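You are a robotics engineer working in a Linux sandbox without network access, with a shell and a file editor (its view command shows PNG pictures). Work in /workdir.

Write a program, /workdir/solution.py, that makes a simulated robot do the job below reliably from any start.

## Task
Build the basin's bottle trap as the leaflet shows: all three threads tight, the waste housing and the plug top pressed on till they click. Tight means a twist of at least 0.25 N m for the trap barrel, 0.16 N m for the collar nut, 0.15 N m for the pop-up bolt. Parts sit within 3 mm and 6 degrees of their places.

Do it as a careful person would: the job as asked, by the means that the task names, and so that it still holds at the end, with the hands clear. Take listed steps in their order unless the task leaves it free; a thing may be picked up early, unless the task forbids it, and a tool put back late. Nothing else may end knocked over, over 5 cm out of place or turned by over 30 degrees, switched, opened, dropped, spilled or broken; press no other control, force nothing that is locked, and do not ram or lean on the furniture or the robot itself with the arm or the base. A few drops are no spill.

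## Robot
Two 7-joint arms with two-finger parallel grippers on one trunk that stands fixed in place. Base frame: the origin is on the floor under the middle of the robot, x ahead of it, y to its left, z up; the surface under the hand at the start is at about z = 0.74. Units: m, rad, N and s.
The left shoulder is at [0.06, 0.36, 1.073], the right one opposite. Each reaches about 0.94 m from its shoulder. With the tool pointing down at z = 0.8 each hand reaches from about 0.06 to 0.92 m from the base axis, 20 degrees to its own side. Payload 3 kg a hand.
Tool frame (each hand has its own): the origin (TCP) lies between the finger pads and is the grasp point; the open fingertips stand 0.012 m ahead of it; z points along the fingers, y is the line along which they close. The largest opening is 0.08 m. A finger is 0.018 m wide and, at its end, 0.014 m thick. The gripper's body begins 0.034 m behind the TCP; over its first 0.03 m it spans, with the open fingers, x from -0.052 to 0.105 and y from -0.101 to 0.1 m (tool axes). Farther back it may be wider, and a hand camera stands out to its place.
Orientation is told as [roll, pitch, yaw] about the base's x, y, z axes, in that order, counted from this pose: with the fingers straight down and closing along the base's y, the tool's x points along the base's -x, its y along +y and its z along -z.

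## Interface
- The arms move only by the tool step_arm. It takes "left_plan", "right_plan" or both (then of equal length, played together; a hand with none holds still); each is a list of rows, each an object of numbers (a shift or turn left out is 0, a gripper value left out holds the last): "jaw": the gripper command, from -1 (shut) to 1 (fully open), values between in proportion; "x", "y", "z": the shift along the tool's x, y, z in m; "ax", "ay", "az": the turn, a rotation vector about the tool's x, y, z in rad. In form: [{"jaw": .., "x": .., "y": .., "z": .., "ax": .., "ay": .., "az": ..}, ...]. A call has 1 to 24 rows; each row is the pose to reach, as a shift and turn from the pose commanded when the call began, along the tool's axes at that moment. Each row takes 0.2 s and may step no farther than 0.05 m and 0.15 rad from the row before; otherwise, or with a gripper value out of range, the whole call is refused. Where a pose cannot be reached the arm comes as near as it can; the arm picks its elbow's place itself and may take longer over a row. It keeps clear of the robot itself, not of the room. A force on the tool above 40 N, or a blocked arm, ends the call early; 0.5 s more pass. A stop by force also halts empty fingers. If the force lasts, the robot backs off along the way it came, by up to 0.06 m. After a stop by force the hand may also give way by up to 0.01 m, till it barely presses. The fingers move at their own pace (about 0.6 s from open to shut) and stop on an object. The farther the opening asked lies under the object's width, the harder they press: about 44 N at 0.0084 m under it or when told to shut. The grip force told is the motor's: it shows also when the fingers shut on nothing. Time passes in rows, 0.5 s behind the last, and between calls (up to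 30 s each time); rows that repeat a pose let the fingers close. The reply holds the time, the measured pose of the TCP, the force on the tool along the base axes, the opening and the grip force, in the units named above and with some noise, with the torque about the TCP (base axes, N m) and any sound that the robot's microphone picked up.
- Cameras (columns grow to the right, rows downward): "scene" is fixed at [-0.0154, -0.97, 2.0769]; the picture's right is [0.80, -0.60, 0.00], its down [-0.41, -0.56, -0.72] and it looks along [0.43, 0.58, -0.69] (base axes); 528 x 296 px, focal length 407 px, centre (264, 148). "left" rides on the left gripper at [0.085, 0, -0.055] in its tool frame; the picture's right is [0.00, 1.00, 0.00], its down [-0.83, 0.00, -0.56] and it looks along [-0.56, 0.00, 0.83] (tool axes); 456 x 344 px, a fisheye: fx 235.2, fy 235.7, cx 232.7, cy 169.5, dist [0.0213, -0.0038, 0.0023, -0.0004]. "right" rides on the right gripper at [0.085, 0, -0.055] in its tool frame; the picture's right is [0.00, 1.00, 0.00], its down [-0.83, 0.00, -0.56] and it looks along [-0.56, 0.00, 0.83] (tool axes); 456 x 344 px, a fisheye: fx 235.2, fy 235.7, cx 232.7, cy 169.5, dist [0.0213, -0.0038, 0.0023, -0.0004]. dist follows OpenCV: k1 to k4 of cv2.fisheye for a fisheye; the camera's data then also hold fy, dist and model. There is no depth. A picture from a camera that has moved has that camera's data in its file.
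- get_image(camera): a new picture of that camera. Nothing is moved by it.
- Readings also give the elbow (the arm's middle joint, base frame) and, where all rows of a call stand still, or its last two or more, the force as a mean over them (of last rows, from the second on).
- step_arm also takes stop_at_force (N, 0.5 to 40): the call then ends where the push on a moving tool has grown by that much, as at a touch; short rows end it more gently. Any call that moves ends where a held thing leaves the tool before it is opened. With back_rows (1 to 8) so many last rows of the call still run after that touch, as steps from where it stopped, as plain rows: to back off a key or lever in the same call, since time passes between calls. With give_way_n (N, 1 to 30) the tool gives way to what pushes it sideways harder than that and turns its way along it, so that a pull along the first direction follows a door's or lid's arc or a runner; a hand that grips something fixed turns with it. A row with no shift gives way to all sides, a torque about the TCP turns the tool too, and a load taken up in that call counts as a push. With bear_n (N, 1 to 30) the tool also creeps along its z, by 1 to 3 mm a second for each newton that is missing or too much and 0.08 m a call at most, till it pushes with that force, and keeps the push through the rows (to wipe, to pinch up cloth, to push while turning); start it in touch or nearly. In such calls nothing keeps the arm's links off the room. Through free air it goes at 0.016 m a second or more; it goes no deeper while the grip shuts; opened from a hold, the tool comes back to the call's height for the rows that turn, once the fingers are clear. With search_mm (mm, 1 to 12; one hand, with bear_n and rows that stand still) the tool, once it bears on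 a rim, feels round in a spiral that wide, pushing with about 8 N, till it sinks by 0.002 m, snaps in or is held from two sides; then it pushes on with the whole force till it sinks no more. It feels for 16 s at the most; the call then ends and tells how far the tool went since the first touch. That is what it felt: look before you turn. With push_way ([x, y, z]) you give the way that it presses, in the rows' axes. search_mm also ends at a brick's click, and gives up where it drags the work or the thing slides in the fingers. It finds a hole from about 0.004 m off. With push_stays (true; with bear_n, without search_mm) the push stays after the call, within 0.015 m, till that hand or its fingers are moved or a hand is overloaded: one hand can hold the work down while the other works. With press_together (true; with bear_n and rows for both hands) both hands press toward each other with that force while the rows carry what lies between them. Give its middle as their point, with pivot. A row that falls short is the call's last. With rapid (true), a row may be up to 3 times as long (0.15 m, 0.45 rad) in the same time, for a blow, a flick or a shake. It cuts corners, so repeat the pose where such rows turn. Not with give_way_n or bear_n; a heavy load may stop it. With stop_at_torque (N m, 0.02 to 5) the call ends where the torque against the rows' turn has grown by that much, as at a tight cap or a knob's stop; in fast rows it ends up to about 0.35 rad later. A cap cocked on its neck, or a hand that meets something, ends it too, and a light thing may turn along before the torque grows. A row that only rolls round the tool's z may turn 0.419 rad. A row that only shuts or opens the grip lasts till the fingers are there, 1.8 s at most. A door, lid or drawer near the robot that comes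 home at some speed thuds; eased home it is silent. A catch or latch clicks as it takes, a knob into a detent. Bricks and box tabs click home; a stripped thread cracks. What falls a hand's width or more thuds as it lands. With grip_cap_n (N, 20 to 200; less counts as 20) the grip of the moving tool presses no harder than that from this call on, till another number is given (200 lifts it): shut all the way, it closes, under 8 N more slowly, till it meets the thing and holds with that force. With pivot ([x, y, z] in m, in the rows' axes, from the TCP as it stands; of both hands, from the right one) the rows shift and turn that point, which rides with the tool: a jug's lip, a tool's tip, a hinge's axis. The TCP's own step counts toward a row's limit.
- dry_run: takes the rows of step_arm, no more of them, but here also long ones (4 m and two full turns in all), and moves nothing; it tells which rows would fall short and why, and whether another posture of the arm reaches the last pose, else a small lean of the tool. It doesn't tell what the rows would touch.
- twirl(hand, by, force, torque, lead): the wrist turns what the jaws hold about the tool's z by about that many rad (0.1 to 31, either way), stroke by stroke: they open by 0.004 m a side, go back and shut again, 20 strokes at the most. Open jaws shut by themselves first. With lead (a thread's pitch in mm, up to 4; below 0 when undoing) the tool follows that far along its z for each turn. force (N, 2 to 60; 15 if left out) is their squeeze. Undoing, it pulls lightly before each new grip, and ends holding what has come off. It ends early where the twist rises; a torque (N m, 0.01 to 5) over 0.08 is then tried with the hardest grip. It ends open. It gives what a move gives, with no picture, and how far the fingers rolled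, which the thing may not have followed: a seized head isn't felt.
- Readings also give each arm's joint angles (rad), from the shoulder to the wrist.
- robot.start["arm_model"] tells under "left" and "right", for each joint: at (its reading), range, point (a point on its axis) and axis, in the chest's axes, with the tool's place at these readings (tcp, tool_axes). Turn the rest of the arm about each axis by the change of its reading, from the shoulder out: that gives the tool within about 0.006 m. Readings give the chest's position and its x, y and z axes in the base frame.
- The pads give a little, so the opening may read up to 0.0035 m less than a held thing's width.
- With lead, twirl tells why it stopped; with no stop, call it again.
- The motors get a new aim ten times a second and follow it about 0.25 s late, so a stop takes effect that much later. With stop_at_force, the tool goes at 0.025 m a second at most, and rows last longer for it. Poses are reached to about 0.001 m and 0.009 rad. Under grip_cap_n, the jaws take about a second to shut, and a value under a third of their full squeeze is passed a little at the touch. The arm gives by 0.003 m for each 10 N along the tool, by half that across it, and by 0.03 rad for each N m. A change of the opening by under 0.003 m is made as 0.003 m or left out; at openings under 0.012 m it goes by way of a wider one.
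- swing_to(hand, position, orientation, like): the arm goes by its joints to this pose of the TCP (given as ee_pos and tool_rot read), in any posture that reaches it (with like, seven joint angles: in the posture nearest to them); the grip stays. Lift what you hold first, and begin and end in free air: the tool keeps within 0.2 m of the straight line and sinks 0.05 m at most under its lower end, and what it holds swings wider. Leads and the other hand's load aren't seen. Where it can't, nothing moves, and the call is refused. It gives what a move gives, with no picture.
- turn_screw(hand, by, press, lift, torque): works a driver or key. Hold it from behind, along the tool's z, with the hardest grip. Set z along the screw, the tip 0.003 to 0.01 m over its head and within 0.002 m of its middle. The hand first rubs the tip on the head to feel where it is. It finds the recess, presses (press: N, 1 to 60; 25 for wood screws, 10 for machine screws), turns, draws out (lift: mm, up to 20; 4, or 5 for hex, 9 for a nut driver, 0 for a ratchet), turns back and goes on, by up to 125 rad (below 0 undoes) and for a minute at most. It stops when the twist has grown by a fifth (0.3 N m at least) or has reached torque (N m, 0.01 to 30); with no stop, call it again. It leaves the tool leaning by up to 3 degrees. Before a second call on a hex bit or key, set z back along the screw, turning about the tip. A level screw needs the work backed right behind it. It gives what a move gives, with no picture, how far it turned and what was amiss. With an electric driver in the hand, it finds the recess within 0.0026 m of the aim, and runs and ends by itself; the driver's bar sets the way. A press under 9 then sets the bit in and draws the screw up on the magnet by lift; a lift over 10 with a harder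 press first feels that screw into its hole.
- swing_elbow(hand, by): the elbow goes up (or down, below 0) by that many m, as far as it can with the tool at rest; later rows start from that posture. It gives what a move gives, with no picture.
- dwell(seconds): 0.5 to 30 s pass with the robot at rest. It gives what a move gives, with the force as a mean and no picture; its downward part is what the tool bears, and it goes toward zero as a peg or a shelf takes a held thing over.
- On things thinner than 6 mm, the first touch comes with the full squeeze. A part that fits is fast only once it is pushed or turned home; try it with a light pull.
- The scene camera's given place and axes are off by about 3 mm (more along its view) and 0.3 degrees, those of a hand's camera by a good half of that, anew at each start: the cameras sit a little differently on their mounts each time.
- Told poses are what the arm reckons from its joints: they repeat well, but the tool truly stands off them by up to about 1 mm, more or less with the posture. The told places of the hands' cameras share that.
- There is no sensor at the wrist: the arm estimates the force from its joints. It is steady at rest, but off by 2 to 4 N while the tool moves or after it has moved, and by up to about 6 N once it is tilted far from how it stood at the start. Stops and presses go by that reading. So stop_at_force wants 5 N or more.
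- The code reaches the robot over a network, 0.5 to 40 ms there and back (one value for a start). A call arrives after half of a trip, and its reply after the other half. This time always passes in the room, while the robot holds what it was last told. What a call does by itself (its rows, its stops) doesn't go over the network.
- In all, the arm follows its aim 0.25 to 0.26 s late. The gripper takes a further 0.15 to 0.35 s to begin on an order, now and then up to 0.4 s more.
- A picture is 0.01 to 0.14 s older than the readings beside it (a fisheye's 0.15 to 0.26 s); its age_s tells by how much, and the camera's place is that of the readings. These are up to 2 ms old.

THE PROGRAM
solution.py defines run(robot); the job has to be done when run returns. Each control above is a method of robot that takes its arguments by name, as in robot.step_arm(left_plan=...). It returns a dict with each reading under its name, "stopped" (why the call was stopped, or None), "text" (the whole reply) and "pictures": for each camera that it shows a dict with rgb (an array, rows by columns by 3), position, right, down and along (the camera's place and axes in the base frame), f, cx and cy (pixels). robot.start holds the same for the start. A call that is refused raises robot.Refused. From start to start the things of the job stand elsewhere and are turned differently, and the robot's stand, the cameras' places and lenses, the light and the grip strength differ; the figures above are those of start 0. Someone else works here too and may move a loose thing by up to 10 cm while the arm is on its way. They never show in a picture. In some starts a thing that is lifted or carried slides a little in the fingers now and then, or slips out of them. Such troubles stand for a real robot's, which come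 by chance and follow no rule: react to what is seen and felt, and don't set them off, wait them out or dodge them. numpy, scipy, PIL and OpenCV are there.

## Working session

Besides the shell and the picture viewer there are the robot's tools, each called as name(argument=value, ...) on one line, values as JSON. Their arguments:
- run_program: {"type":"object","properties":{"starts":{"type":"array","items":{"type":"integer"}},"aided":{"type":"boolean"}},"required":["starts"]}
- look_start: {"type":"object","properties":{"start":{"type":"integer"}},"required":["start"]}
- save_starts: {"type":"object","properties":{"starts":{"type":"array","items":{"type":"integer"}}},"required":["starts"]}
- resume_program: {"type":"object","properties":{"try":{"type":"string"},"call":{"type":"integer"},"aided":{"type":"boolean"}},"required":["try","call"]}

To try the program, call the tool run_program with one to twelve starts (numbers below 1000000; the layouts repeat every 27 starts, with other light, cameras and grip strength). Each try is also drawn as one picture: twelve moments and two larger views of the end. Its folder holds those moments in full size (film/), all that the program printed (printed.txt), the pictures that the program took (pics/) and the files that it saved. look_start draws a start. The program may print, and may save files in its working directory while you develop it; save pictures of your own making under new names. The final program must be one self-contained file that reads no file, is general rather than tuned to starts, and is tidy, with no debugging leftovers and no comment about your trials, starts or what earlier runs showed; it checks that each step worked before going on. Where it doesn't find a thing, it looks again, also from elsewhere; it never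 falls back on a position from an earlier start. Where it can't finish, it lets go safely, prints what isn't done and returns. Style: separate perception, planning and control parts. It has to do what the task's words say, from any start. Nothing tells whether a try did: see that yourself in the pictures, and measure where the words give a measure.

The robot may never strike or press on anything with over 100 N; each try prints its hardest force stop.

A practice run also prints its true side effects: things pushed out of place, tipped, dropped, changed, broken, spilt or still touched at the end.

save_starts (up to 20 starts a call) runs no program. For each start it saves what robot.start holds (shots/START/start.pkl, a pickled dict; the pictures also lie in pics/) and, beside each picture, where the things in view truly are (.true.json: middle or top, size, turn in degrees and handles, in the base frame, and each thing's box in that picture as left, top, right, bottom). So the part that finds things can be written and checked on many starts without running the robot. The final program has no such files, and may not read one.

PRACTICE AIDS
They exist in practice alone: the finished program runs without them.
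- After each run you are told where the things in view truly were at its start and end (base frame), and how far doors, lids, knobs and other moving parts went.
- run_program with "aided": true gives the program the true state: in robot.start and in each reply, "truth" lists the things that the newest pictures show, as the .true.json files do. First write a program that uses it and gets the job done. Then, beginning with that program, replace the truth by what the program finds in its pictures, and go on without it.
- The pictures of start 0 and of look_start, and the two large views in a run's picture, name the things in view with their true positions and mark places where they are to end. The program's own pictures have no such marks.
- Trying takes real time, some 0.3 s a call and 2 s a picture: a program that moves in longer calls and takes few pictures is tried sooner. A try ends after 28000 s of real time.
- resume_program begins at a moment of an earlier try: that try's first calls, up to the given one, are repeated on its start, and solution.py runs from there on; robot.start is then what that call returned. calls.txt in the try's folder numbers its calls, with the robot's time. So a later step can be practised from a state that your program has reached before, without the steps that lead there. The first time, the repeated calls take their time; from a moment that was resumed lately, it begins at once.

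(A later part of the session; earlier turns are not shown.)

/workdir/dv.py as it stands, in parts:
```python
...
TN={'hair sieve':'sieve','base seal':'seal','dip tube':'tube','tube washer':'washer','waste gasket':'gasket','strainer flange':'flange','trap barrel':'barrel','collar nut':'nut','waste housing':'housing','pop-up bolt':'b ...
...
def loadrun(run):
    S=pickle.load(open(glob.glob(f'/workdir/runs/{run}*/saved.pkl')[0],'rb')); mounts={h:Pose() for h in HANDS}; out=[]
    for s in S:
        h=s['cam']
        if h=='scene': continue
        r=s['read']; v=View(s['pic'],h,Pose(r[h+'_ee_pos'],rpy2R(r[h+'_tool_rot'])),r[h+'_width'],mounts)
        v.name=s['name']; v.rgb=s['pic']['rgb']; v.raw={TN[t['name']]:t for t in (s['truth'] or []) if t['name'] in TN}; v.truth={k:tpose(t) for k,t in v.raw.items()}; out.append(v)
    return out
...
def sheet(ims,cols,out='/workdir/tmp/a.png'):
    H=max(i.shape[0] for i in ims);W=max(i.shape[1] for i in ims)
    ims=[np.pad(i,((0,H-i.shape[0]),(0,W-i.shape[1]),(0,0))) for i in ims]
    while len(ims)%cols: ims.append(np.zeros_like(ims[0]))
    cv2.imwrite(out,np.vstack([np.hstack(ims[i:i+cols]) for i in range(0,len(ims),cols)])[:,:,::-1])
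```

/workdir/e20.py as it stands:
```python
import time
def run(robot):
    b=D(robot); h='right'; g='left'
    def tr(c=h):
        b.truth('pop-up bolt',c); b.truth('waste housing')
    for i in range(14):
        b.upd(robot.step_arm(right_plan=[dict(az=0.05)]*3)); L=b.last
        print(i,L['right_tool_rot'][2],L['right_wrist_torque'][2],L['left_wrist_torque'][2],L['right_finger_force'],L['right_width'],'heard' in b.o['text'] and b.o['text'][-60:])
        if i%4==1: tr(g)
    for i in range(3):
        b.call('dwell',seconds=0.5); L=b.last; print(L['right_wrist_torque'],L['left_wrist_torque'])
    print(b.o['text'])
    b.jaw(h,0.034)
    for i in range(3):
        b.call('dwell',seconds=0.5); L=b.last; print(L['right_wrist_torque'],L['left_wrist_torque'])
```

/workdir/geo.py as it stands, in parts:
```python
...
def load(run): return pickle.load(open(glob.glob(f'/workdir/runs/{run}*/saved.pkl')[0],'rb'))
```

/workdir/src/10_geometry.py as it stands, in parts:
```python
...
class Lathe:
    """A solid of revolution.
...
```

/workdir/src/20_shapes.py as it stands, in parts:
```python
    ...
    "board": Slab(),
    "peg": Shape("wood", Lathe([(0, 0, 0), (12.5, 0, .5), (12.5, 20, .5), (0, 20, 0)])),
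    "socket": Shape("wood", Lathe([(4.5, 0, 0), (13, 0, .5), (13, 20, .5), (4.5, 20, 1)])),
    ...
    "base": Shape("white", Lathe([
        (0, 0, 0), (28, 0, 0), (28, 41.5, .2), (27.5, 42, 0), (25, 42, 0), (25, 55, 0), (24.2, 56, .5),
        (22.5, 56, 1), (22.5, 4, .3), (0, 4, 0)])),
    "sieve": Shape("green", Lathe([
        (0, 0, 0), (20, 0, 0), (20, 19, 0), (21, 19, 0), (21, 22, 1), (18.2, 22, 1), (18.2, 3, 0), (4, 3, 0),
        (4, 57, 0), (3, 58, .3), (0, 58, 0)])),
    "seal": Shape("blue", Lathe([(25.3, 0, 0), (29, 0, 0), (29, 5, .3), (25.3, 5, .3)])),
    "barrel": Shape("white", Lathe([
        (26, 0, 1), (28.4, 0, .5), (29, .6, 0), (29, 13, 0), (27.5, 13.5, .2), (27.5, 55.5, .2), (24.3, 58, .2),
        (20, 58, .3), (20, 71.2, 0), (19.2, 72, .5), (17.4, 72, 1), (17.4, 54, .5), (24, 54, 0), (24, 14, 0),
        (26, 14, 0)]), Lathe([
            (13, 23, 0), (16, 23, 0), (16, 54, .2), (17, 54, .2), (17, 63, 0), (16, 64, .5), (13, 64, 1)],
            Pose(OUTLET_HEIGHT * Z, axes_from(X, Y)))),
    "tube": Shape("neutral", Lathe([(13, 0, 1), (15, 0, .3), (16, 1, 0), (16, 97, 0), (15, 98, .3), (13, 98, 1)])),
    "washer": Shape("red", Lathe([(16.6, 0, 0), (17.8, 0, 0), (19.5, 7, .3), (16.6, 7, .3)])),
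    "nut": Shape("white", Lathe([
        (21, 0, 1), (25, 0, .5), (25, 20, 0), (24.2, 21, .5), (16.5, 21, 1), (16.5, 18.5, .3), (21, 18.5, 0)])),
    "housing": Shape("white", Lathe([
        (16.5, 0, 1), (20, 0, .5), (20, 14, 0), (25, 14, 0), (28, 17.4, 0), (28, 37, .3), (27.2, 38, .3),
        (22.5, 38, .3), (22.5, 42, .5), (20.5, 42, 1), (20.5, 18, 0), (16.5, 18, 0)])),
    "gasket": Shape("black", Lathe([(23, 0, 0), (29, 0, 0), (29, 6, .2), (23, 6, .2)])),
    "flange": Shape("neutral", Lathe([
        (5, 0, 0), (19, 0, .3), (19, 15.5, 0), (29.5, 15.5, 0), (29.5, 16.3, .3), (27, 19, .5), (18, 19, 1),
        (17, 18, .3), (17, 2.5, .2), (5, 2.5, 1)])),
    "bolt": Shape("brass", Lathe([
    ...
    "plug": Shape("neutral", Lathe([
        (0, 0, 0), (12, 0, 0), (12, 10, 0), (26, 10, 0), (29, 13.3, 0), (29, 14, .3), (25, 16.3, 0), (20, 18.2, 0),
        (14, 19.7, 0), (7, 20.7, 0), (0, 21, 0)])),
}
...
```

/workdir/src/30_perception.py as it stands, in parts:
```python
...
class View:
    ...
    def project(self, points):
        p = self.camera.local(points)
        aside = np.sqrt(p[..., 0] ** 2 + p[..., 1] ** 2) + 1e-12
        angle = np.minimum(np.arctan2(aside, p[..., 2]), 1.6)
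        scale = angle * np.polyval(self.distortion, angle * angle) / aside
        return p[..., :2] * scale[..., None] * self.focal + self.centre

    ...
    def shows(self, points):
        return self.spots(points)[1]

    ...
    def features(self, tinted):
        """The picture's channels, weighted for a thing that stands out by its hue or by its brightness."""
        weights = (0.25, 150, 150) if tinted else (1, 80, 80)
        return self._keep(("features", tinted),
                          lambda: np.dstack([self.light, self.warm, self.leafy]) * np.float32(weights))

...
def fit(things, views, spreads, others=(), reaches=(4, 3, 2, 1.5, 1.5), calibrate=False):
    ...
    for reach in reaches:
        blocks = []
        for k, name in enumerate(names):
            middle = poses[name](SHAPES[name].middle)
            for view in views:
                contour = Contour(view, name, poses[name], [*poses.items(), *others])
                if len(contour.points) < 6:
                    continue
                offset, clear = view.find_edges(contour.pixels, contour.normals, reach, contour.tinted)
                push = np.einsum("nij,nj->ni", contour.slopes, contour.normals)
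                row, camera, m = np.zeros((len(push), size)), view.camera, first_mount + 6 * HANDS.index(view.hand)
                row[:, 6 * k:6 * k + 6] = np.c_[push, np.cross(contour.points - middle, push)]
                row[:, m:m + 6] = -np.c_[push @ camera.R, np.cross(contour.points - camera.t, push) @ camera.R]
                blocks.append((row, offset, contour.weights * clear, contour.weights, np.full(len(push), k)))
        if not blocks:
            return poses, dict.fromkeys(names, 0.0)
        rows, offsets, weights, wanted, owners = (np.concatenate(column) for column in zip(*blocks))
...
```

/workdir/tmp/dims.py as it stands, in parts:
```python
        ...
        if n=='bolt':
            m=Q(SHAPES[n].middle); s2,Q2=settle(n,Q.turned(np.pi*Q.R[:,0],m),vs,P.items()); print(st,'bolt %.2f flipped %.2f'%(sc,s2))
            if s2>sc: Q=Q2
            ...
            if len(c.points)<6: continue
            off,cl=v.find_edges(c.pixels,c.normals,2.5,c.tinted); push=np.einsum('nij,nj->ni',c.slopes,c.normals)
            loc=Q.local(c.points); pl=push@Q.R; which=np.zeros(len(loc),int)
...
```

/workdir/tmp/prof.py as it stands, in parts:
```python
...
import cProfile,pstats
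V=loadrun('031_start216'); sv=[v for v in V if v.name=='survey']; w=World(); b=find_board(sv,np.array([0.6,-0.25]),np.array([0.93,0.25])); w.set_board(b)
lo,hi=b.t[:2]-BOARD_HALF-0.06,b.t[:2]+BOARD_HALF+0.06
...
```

View /workdir/tmp/a.png

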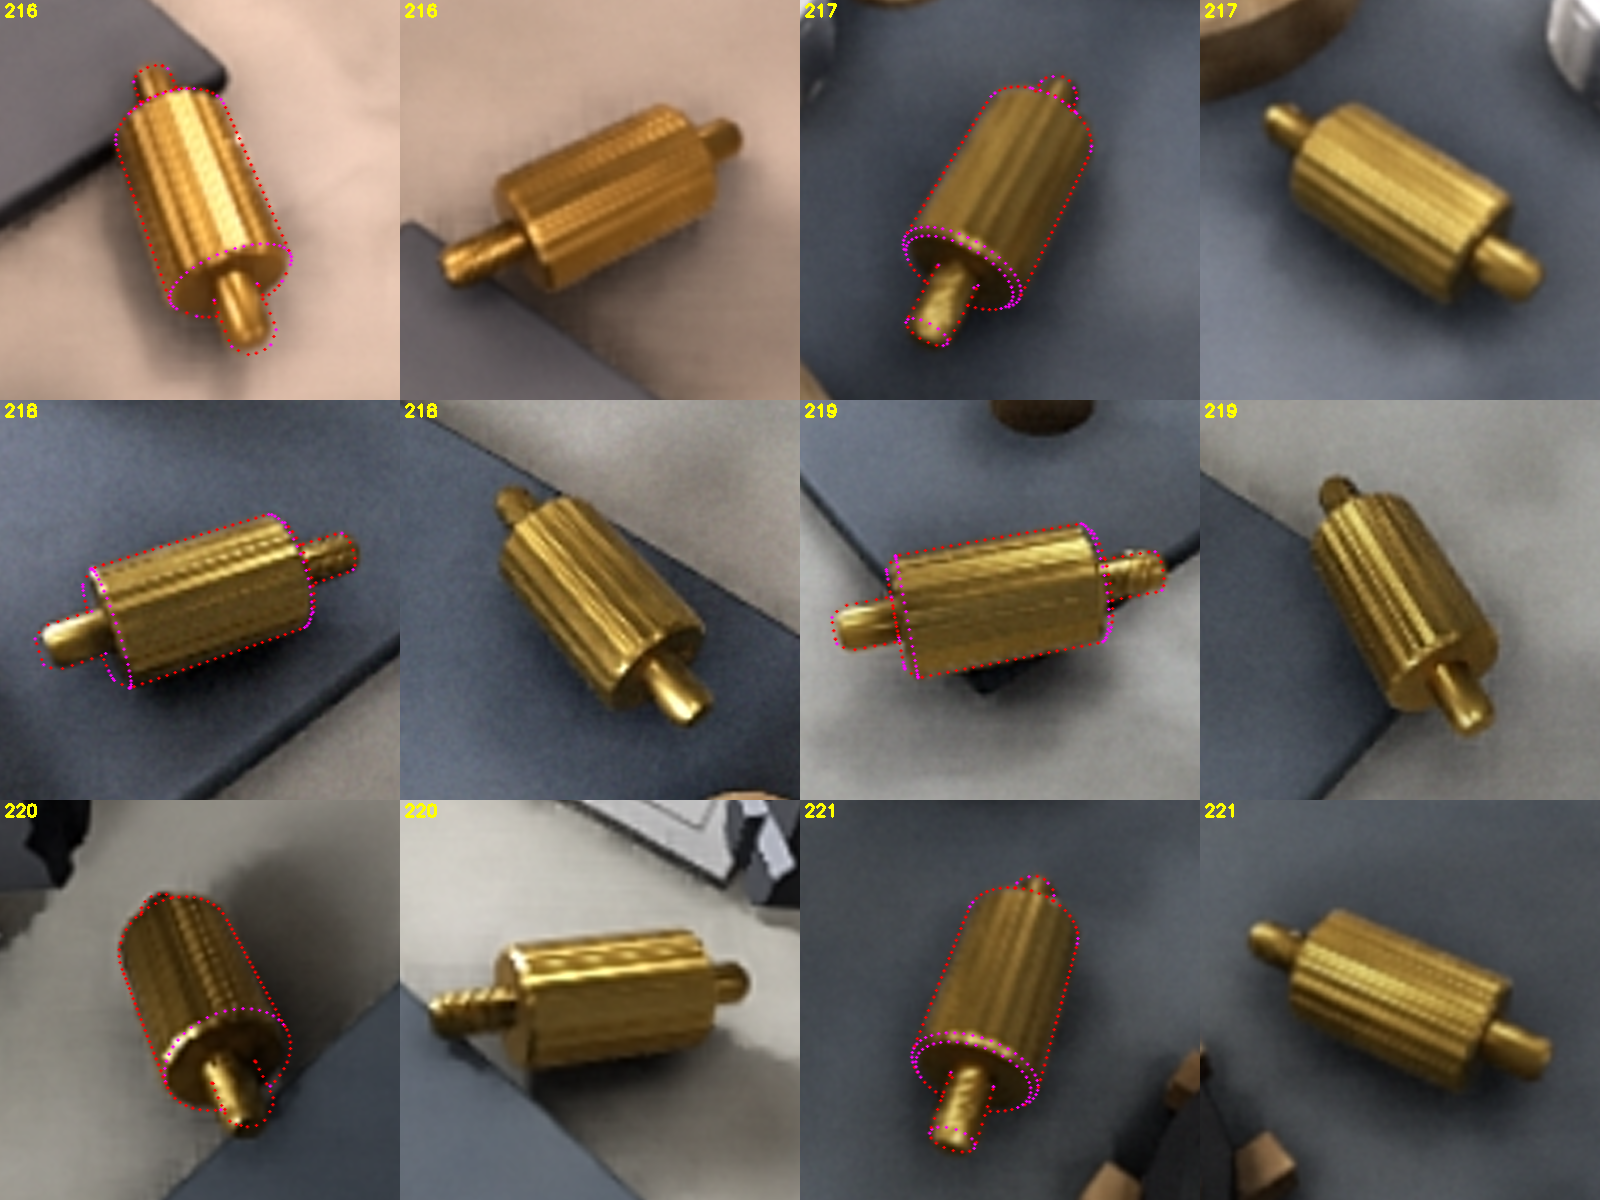

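```bash
cd /workdir; python - <<'E'
s=open('src/20_shapes.py').read()
s=s.replace('''(0, 0, 0), (12, 0, 0), (12, 10, 0), (26, 10, 0), (29, 13.3, 0), (29, 14, .3), (25, 16.3, 0), (20, 18.2, 0),
        (14, 19.7, 0), (7, 20.7, 0), (0, 21, 0)''','''(0, 0, 0), (12, 0, 0), (12, 11, 0), (25, 13, 0), (29, 16.6, 0), (29, 17, .3), (22, 18.8, 0), (12, 20.4, 0),
        (0, 21, 0)''')
s=s.replace("(25, 20, 0), (24.2, 21, .5), (16.5, 21, 1), (16.5, 18.5, .3), (21, 18.5, 0)","(24.9, 20.1, 0), (24.1, 21, .5), (16.3, 21, 1), (16.3, 20.5, 0), (21, 18, 0)")
s=s.replace("(28, 17.4, 0), (28, 37, .3), (27.2, 38, .3),\n        (22.5, 38, .3), (22.5, 42, .5), (20.5, 42, 1), (20.5, 18, 0)","(28.1, 18.2, 0), (28.1, 37.3, .5), (27.6, 37.8, 0),\n        (22.6, 37.8, .3), (22.6, 42, .5), (20.6, 42, 1), (20.6, 18, 0)")
s=s.replace("(5, 0, 0), (19, 0, .3), (19, 15.5, 0), (29.5, 15.5, 0), (29.5, 16.3, .3), (27, 19, .5), (18, 19, 1),\n        (17, 18, .3), (17, 2.5, .2), (5, 2.5, 1)","(5.5, 0, 0), (19, 0, .3), (19, 15.8, 0), (29.5, 15.8, 0), (29.5, 16.2, .3), (27, 19, .5), (17.9, 19, 1),\n        (16.5, 2.8, .2), (5.1, 2.8, 1)")
s=s.replace("Lathe([(23, 0, 0), (29, 0, 0), (29, 6, .2), (23, 6, .2)])","Lathe([(23.6, .7, 0), (28.9, .3, 0), (28.9, 6, .2), (23.4, 6, .2)])")
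s=s.replace("(0, 0, 0), (28, 0, 0), (28, 41.5, .2), (27.5, 42, 0), (25, 42, 0), (25, 55, 0), (24.2, 56, .5),","(0, 0, 0), (28.1, 0, 0), (28, 42, .2), (25.1, 42, 0), (25.1, 55, 0), (24.3, 56, .5),")
s=s.replace("(26, 0, 1), (28.4, 0, .5), (29, .6, 0), (29, 13, 0), (27.5, 13.5, .2), (27.5, 55.5, .2), (24.3, 58, .2),\n        (20, 58, .3), (20, 71.2, 0), (19.2, 72, .5), (17.4, 72, 1), (17.4, 54, .5), (24, 54, 0)","(26.2, 0, 1), (28.5, 0, .5), (29.1, .6, 0), (29, 12.3, 0), (27.4, 12.6, .2), (27.4, 55.2, .2), (24.3, 58, .2),\n        (20.2, 58, .3), (20.2, 71.2, 0), (19.3, 72, .5), (17.9, 72, 1), (17.9, 54, .3), (24, 54, 0)")
s=s.replace("(13, 23, 0), (16, 23, 0), (16, 54, .2), (17, 54, .2), (17, 63, 0), (16, 64, .5), (13, 64, 1)","(13, 23, 0), (15.8, 23, 0), (15.8, 54, .1), (16.9, 54, .2), (16.9, 63, 0), (15.9, 64, .5), (13, 64, 1)")
s=s.replace("(12.5, 20, .5), (0, 20, 0)","(12.5, 21, .5), (0, 21, 0)")
open('src/20_shapes.py','w').write(s)
s=open('src/30_perception.py').read()
s=s.replace("contour.normals, reach, contour.tinted)","contour.normals, reach, name == \"bolt\")")
s=s.replace("(1, 80, 80)","(1, 60, 60)")
open('src/30_perception.py','w').write(s)
s=open('tmp/dims.py').read()
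s=s.replace("2.5,c.tinted)","2.5,n=='bolt')").replace("; print(st,'bolt %.2f flipped %.2f'%(sc,s2))","")
open('tmp/dims.py','w').write(s)
E
python tmp/dims.py sieve seal washer plug housing nut gasket
```

```text
seal0: (25.3,0 +0.1,+1.0 q0.7) (29,0 -0.2,-0.1 q0.6) [w-0.1 0.8] (29,5 -0.0,-0.2 q0.8) (25.3,5 -0.0,-0.1 q0.8) 
sieve0: (20,0 +0.4,-0.3 q0.3) [w+0.2 0.4] (21,19 -0.2,-0.6 q0.4) (21,22 +0.1,-0.1 q0.7) (18.2,22 -0.0,+0.2 q0.9) [w-0.1 0.5] (4,57 -0.2,-0.1 q0.0) (3,58 -0.1,-0.2 q0.1) 
washer0: (16.6,0 +0.1,+0.5 q0.8) (17.8,0 -0.5,+0.7 q0.5) [w+0.1 0.9] (19.5,7 +0.2,-0.3 q0.9) (16.6,7 +0.2,-0.2 q0.8) 
gasket0: (23.6,0.7 -0.2,+0.3 q0.7) (28.9,0.3 +0.1,+0.3 q0.8) [w+0.1 0.9] (28.9,6 +0.0,-0.1 q0.8) (23.4,6 -0.0,+0.1 q0.8) 
housing0: (16.5,0 +0.1,-0.0 q0.3) (20,0 +0.1,+0.1 q0.7) (28.1,18.2 -0.0,+0.4 q0.9) [w+0.0 0.9] (28.1,37.3 +0.0,+0.2 q0.8) (27.6,37.8 -0.0,+0.2 q0.9) (22.6,37.8 +0.3,+0.0 q0.6) [w+0.1 0.3] (22.6,42 +0.4,-0.2 q0.4) (20.6,42 +0.0,-0.2 q0.8) 
nut0: (21,0 -0.0,+0.2 q0.7) (25,0 -0.1,+0.1 q0.8) [w+0.1 0.8] (24.9,20.1 -0.4,+0.4 q0.9) (24.1,21 +0.1,-0.0 q0.8) (16.3,21 -0.0,-0.2 q1.0) (16.3,20.5 +0.1,+0.2 q1.0) 
plug0: (29,16.6 +0.0,+0.2 q0.7) (29,17 +0.0,-0.1 q0.7) 
base     mean [-0.03  0.07  0.03 -0.22  0.51] sd [0.25 0.1  0.29 0.39 0.12] min score 0.28
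seal     mean [-0.17  0.06  0.29 -0.34  0.68] sd [0.37 0.16 0.51 0.53 0.03] min score 0.62
sieve    mean [ 0.22  0.12 -0.28  2.53  0.54] sd [0.46 0.15 0.54 0.51 0.07] min score 0.45
washer   mean [ 0.78  0.04 -0.94 -0.3   0.69] sd [0.48 0.13 0.51 0.45 0.06] min score 0.55
gasket   mean [-0.07  0.05  0.08 -0.34  0.75] sd [0.23 0.1  0.24 0.35 0.03] min score 0.68
housing  mean [ 0.03  0.1  -0.05 -0.01  0.6 ] sd [0.25 0.1  0.27 0.54 0.1 ] min score 0.32
nut      mean [ 0.04  0.12 -0.07  0.01  0.79] sd [0.17 0.14 0.25 0.31 0.02] min score 0.74
flange   mean [-0.07  0.09  0.09 -0.19  0.77] sd [0.31 0.11 0.41 0.24 0.02] min score 0.72
tube     mean [-0.06  0.06 -0.01 -0.43  0.7 ] sd [0.61 0.13 0.67 0.69 0.07] min score 0.54
plug     mean [-0.07  0.06  0.07 -0.02  0.69] sd [0.33 0.1  0.34 0.4  0.05] min score 0.60
```

```bash
cd /workdir; python - <<'E'
s=open('src/20_shapes.py').read()
s=s.replace("(0, 0, 0), (20, 0, 0), (20, 19, 0), (21, 19, 0), (21, 22, 1), (18.2, 22, 1), (18.2, 3, 0), (4, 3, 0),","(0, 0, 0), (20.2, 0, 0), (20.2, 21, 0), (21, 21, 0), (21, 24.5, 1), (18.2, 24.5, 1), (18.2, 3, 0), (4, 3, 0),")
s=s.replace("[(16.6, 0, 0), (17.8, 0, 0), (19.5, 7, .3), (16.6, 7, .3)]","[(16.7, .3, 0), (17.4, .3, 0), (19.7, 6.7, .3), (16.8, 6.7, .3)]")
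s=s.replace("[(25.3, 0, 0), (29, 0, 0), (29, 5, .3), (25.3, 5, .3)]","[(25.4, .6, 0), (28.9, 0, 0), (29, 4.8, .3), (25.3, 4.8, .3)]")
open('src/20_shapes.py','w').write(s)
import pickle,numpy as np,glob
np.set_printoptions(precision=3,suppress=True,linewidth=170)
m=pickle.load(open('runs/031_start216/arm.pkl','rb'))
for h in m:
    if h in('left','right'):
        for k,v in m[h].items(): print(h,k,np.array(v).round(3).tolist())
for run in ('031_start216','02[4-8]'):
  for f in sorted(glob.glob(f'runs/{run}*/saved.pkl')):
    S=pickle.load(open(f,'rb')); seen=set()
    for s in S[2:16:1] if '031' in run else S:
        r=s['read']; h='right'
        if '031' in run and s['cam']!=h: continue
        key=tuple(np.round(r[h+'_tool_rot'],1))
        if '031' in run or (key not in seen and abs(key[0])+abs(key[1])>0.5): print(f[5:8],r[h+'_ee_pos'],r[h+'_tool_rot'],r[h+'_joint angles'],r[h+'_elbow']); seen.add(key)
E
grep -h "stopped\|slid\|left the tool" runs/030*/printed.txt | cut -c1-500 | head -3
```

```text
left at [0.113, -0.077, 0.096, 2.151, 0.008, 1.068, 0.206]
left range [[-2.862, 2.862], [-1.728, 1.728], [-2.862, 2.862], [0.105, 3.037], [-2.862, 2.862], [-0.576, 3.124], [-3.648, 2.077]]
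left point [[0.06, 0.36, 0.0], [0.06, 0.36, 0.0], [0.036, 0.363, 0.315], [0.116, 0.346, 0.321], [0.484, 0.268, 0.208], [0.484, 0.268, 0.208], [0.57, 0.251, 0.101]]
left axis [[0.0, 0.0, -1.0], [0.113, 0.994, 0.0], [0.076, -0.009, -0.997], [0.207, 0.978, 0.007], [-0.857, 0.178, 0.483], [0.203, 0.979, 0.0], [0.001, -0.0, 1.0]]
STOP stopped in row 5 (left hand): the held thing left the tool; the commanded pose is now the measured one
stopped in row 5 (left hand): the held thing left the tool; the commanded pose is now the measured one {'name': 'hair sieve', 'centre': [0.677, -0.004, 0.777], 'size': [0.042, 0.042, 0.058], 'yaw': -136.0, 'tilt': 0, 'foot_top_z': [0.748, 0.806]}
STOP stopped in row 4 (left hand): the held thing left the tool; the commanded pose is now the measured oneTraceback (most recent call last):
  File "<stdin>", line 11, in <module>
numpy._core._exceptions._UFuncOutputCastingError: Cannot cast ufunc 'multiply' output from dtype('float64') to dtype('bool') with casting rule 'same_kind'
```

```bash
cd /workdir; python - <<'E'
import pickle,numpy as np,glob
m=pickle.load(open('runs/031_start216/arm.pkl','rb'))
print(m.keys(), m['right'].keys()); print({k:m['right'][k] for k in ('at','range','tcp','tool_axes')})
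for run in ('031_start216','02[0-8]','01[2-9]'):
  for f in sorted(glob.glob(f'runs/{run}*/saved.pkl')):
    S=pickle.load(open(f,'rb')); seen=set()
    for s in S[2:16:1] if '031' in run else S:
      for h in ('left','right'):
        r=s['read']
        if '031' in run and (s['cam']!=h or h=='left'): continue
        key=tuple(np.round(r[h+'_tool_rot'],0))
        if '031' in run or (key not in seen and abs(key[0])+abs(key[1])>0.5): print(f[5:8],h[0],r[h+'_ee_pos'],r[h+'_tool_rot'],r[h+'_joint angles'],r[h+'_elbow']); seen.add(key)
print(S[0]['pic']['right'],S[0]['pic']['position'])
E
```

```text
dict_keys(['left', 'right']) dict_keys(['at', 'range', 'point', 'axis', 'slides', 'tcp', 'tool_axes'])
{'at': [0.09704, -0.06388, 0.10402, 2.19091, 0.00785, 1.01439, 0.19705], 'range': [[-2.86234, 2.86234], [-1.72788, 1.72788], [-2.86234, 2.86234], [0.10472, 3.03687], [-2.86234, 2.86234], [-0.57596, 3.12414], [-3.64774, 2.07694]], 'tcp': [0.5692, -0.2554, -0.0192], 'tool_axes': [[-1.0, 0.0005, 0.0001], [0.0005, 1.0, 0.0001], [-0.0001, 0.0001, -1.0]]}
031 r [0.7031, -0.0592, 0.941] [-0.005, 0.316, 0.0] [0.3, 0.881, 0.178, 1.035, -0.01, 1.524, 0.436] [0.3379, -0.2591, 1.2121]
031 r [0.7541, -0.2207, 0.9408] [0.004, 0.317, 0.005] [0.113, 0.892, 0.12, 1.005, -0.028, 1.559, 0.204] [0.3539, -0.3169, 1.208]
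031 r [0.7028, -0.3796, 0.941] [0.002, 0.32, -0.003] [-0.077, 0.616, 0.061, 1.471, -0.04, 1.374, -0.002] [0.3092, -0.3741, 1.2829]
031 r [0.7103, -0.1, 0.8847] [0.0, -0.002, -1.501] [0.476, 0.677, -0.117, 1.574, 0.093, 0.895, 1.829] [0.2971, -0.2481, 1.2678]
031 r [0.7094, -0.0997, 0.8847] [0.002, -0.004, -0.197] [0.288, 0.672, 0.113, 1.583, -0.091, 0.887, 0.63] [0.3079, -0.2769, 1.269]
031 r [0.71, -0.0998, 0.8855] [0.005, 0.002, 1.098] [0.103, 0.705, 0.339, 1.566, -0.271, 0.922, -0.564] [0.3202, -0.306, 1.263]
031 r [0.7101, -0.1004, 0.8847] [0.002, 0.001, 2.401] [-0.086, 0.77, 0.581, 1.557, -0.487, 0.963, -1.752] [0.3321, -0.338, 1.252]
021 l [0.6781, 0.1418, 0.8769] [0.009, 1.394, 2.049] [-0.216, 0.637, 0.377, 2.03, 1.923, 0.972, 0.387] [0.3112, 0.384, 1.2811]
024 r [0.7404, 0.0173, 0.985] [1.592, 1.57, -0.238] [0.03, 0.754, 0.379, 1.609, 1.829, 1.002, 0.663] [0.3311, -0.3212, 1.2508]
024 r [0.74, 0.0177, 0.9573] [1.164, 1.571, -0.667] [0.033, 0.806, 0.377, 1.592, 1.831, 1.011, 0.625] [0.3399, -0.321, 1.236]
025 l [0.714, 0.072, 0.833] [-0.01, 1.391, 2.031] [-0.089, 0.85, 0.391, 1.784, 1.977, 0.869, 0.356] [0.3489, 0.3538, 1.224]
026 l [0.7138, 0.0721, 0.8329] [-0.009, 1.391, 2.033] [-0.089, 0.85, 0.391, 1.784, 1.976, 0.867, 0.356] [0.349, 0.354, 1.2241]
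027 l [0.7138, 0.0723, 0.8328] [0.0, 1.394, 2.042] [-0.091, 0.852, 0.393, 1.784, 1.976, 0.871, 0.356] [0.3498, 0.3552, 1.2241]
028 l [0.7386, 0.026, 0.918] [3.072, 1.485, -1.328] [-0.113, 0.888, 0.459, 1.644, 1.848, 1.084, 0.487] [0.354, 0.3569, 1.2149]
015 r [0.7184, -0.0616, 0.8917] [-0.026, 1.433, -1.857] [-0.246, 0.85, 0.569, 1.735, 1.6, 0.885, 0.576] [0.3461, -0.3861, 1.229]
[-4.4e-03  1.0e+00  1.0e-04] [0.6587 0.3771 0.8183]
```

```bash
cd /workdir; python - <<'E'
import json,glob,pickle,numpy as np
from dv import *
for st in range(27):
    T={}
    for f in glob.glob(f'shots/{st}/pics/*.true.json'): T.update({t['name']:t for t in json.load(open(f))['things']})
    o=[(k,t['centre'],t['size'],t['yaw'],t['tilt']) for k,t in T.items() if k not in TN]
    if o or len(T)<13: print(st,len(T),o)
# orthophoto of the table behind the board for some starts
ims=[]
for run in ['031_start216','031_start217','031_start223','030_start100','030_start103','031_start220']:
    V=loadrun(run); T={}
    for v in V: T.update(v.truth)
    c=T['holder'].t; gx,gy=np.meshgrid(np.arange(0.55,-0.25,-0.002),np.arange(0.62,-0.62,-0.002),indexing='ij'); P=np.stack([c[0]+gx,c[1]+gy,0*gx+0.74],-1)
    im=np.zeros(P.shape,np.uint8)
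    for v in V[:2][::-1]:
        uv=v.project(P).astype(np.float32); m=v.shows(P)&((gy>0.1) if v.hand=='left' else True); im[m]=cv2.remap(v.rgb,uv,None,cv2.INTER_LINEAR)[m]
    for x in (0.15,0.2,0.25): im[int((0.55-x)/0.002),::3]=(255,0,0)
    for y in (-0.3,0,0.3): im[::3,int((0.62-y)/0.002)]=(255,0,0)
    cv2.putText(im,f'{run[9:]} {c[:2]}',(4,390),0,0.6,(255,255,0),2); ims.append(im)
sheet(ims,3)
E
grep -n "az=" e1[5-9].py e20.py | cut -c1-260 | head -12
```

```text
0 14 [('bottle trap leaflet', [1.007, -0.049, 0.873], [0.42, 0.193, 0.265], -93.0, 0)]
3 11 []
9 12 []
10 12 []
12 14 [('bottle trap leaflet', [0.991, -0.037, 0.873], [0.42, 0.193, 0.265], -88.0, 0)]
17 11 []
e18.py:10:            b.S(h,[dict(az=0.4*k,z=0.00125*0.4*k/6.283) for k in (1,2,3)],'turn',stop_at_torque=0.25); 
e18.py:17:        b.jaw(h,0.034); b.S(h,[dict(az=-0.4*k) for k in range(1,13)],'back'); b.jaw(h,0)
e19.py:12:        b.S(h,[dict(az=0.025)]*3,'turn'); b.st(g,'   side')
e20.py:7:        b.upd(robot.step_arm(right_plan=[dict(az=0.05)]*3)); L=b.last
```

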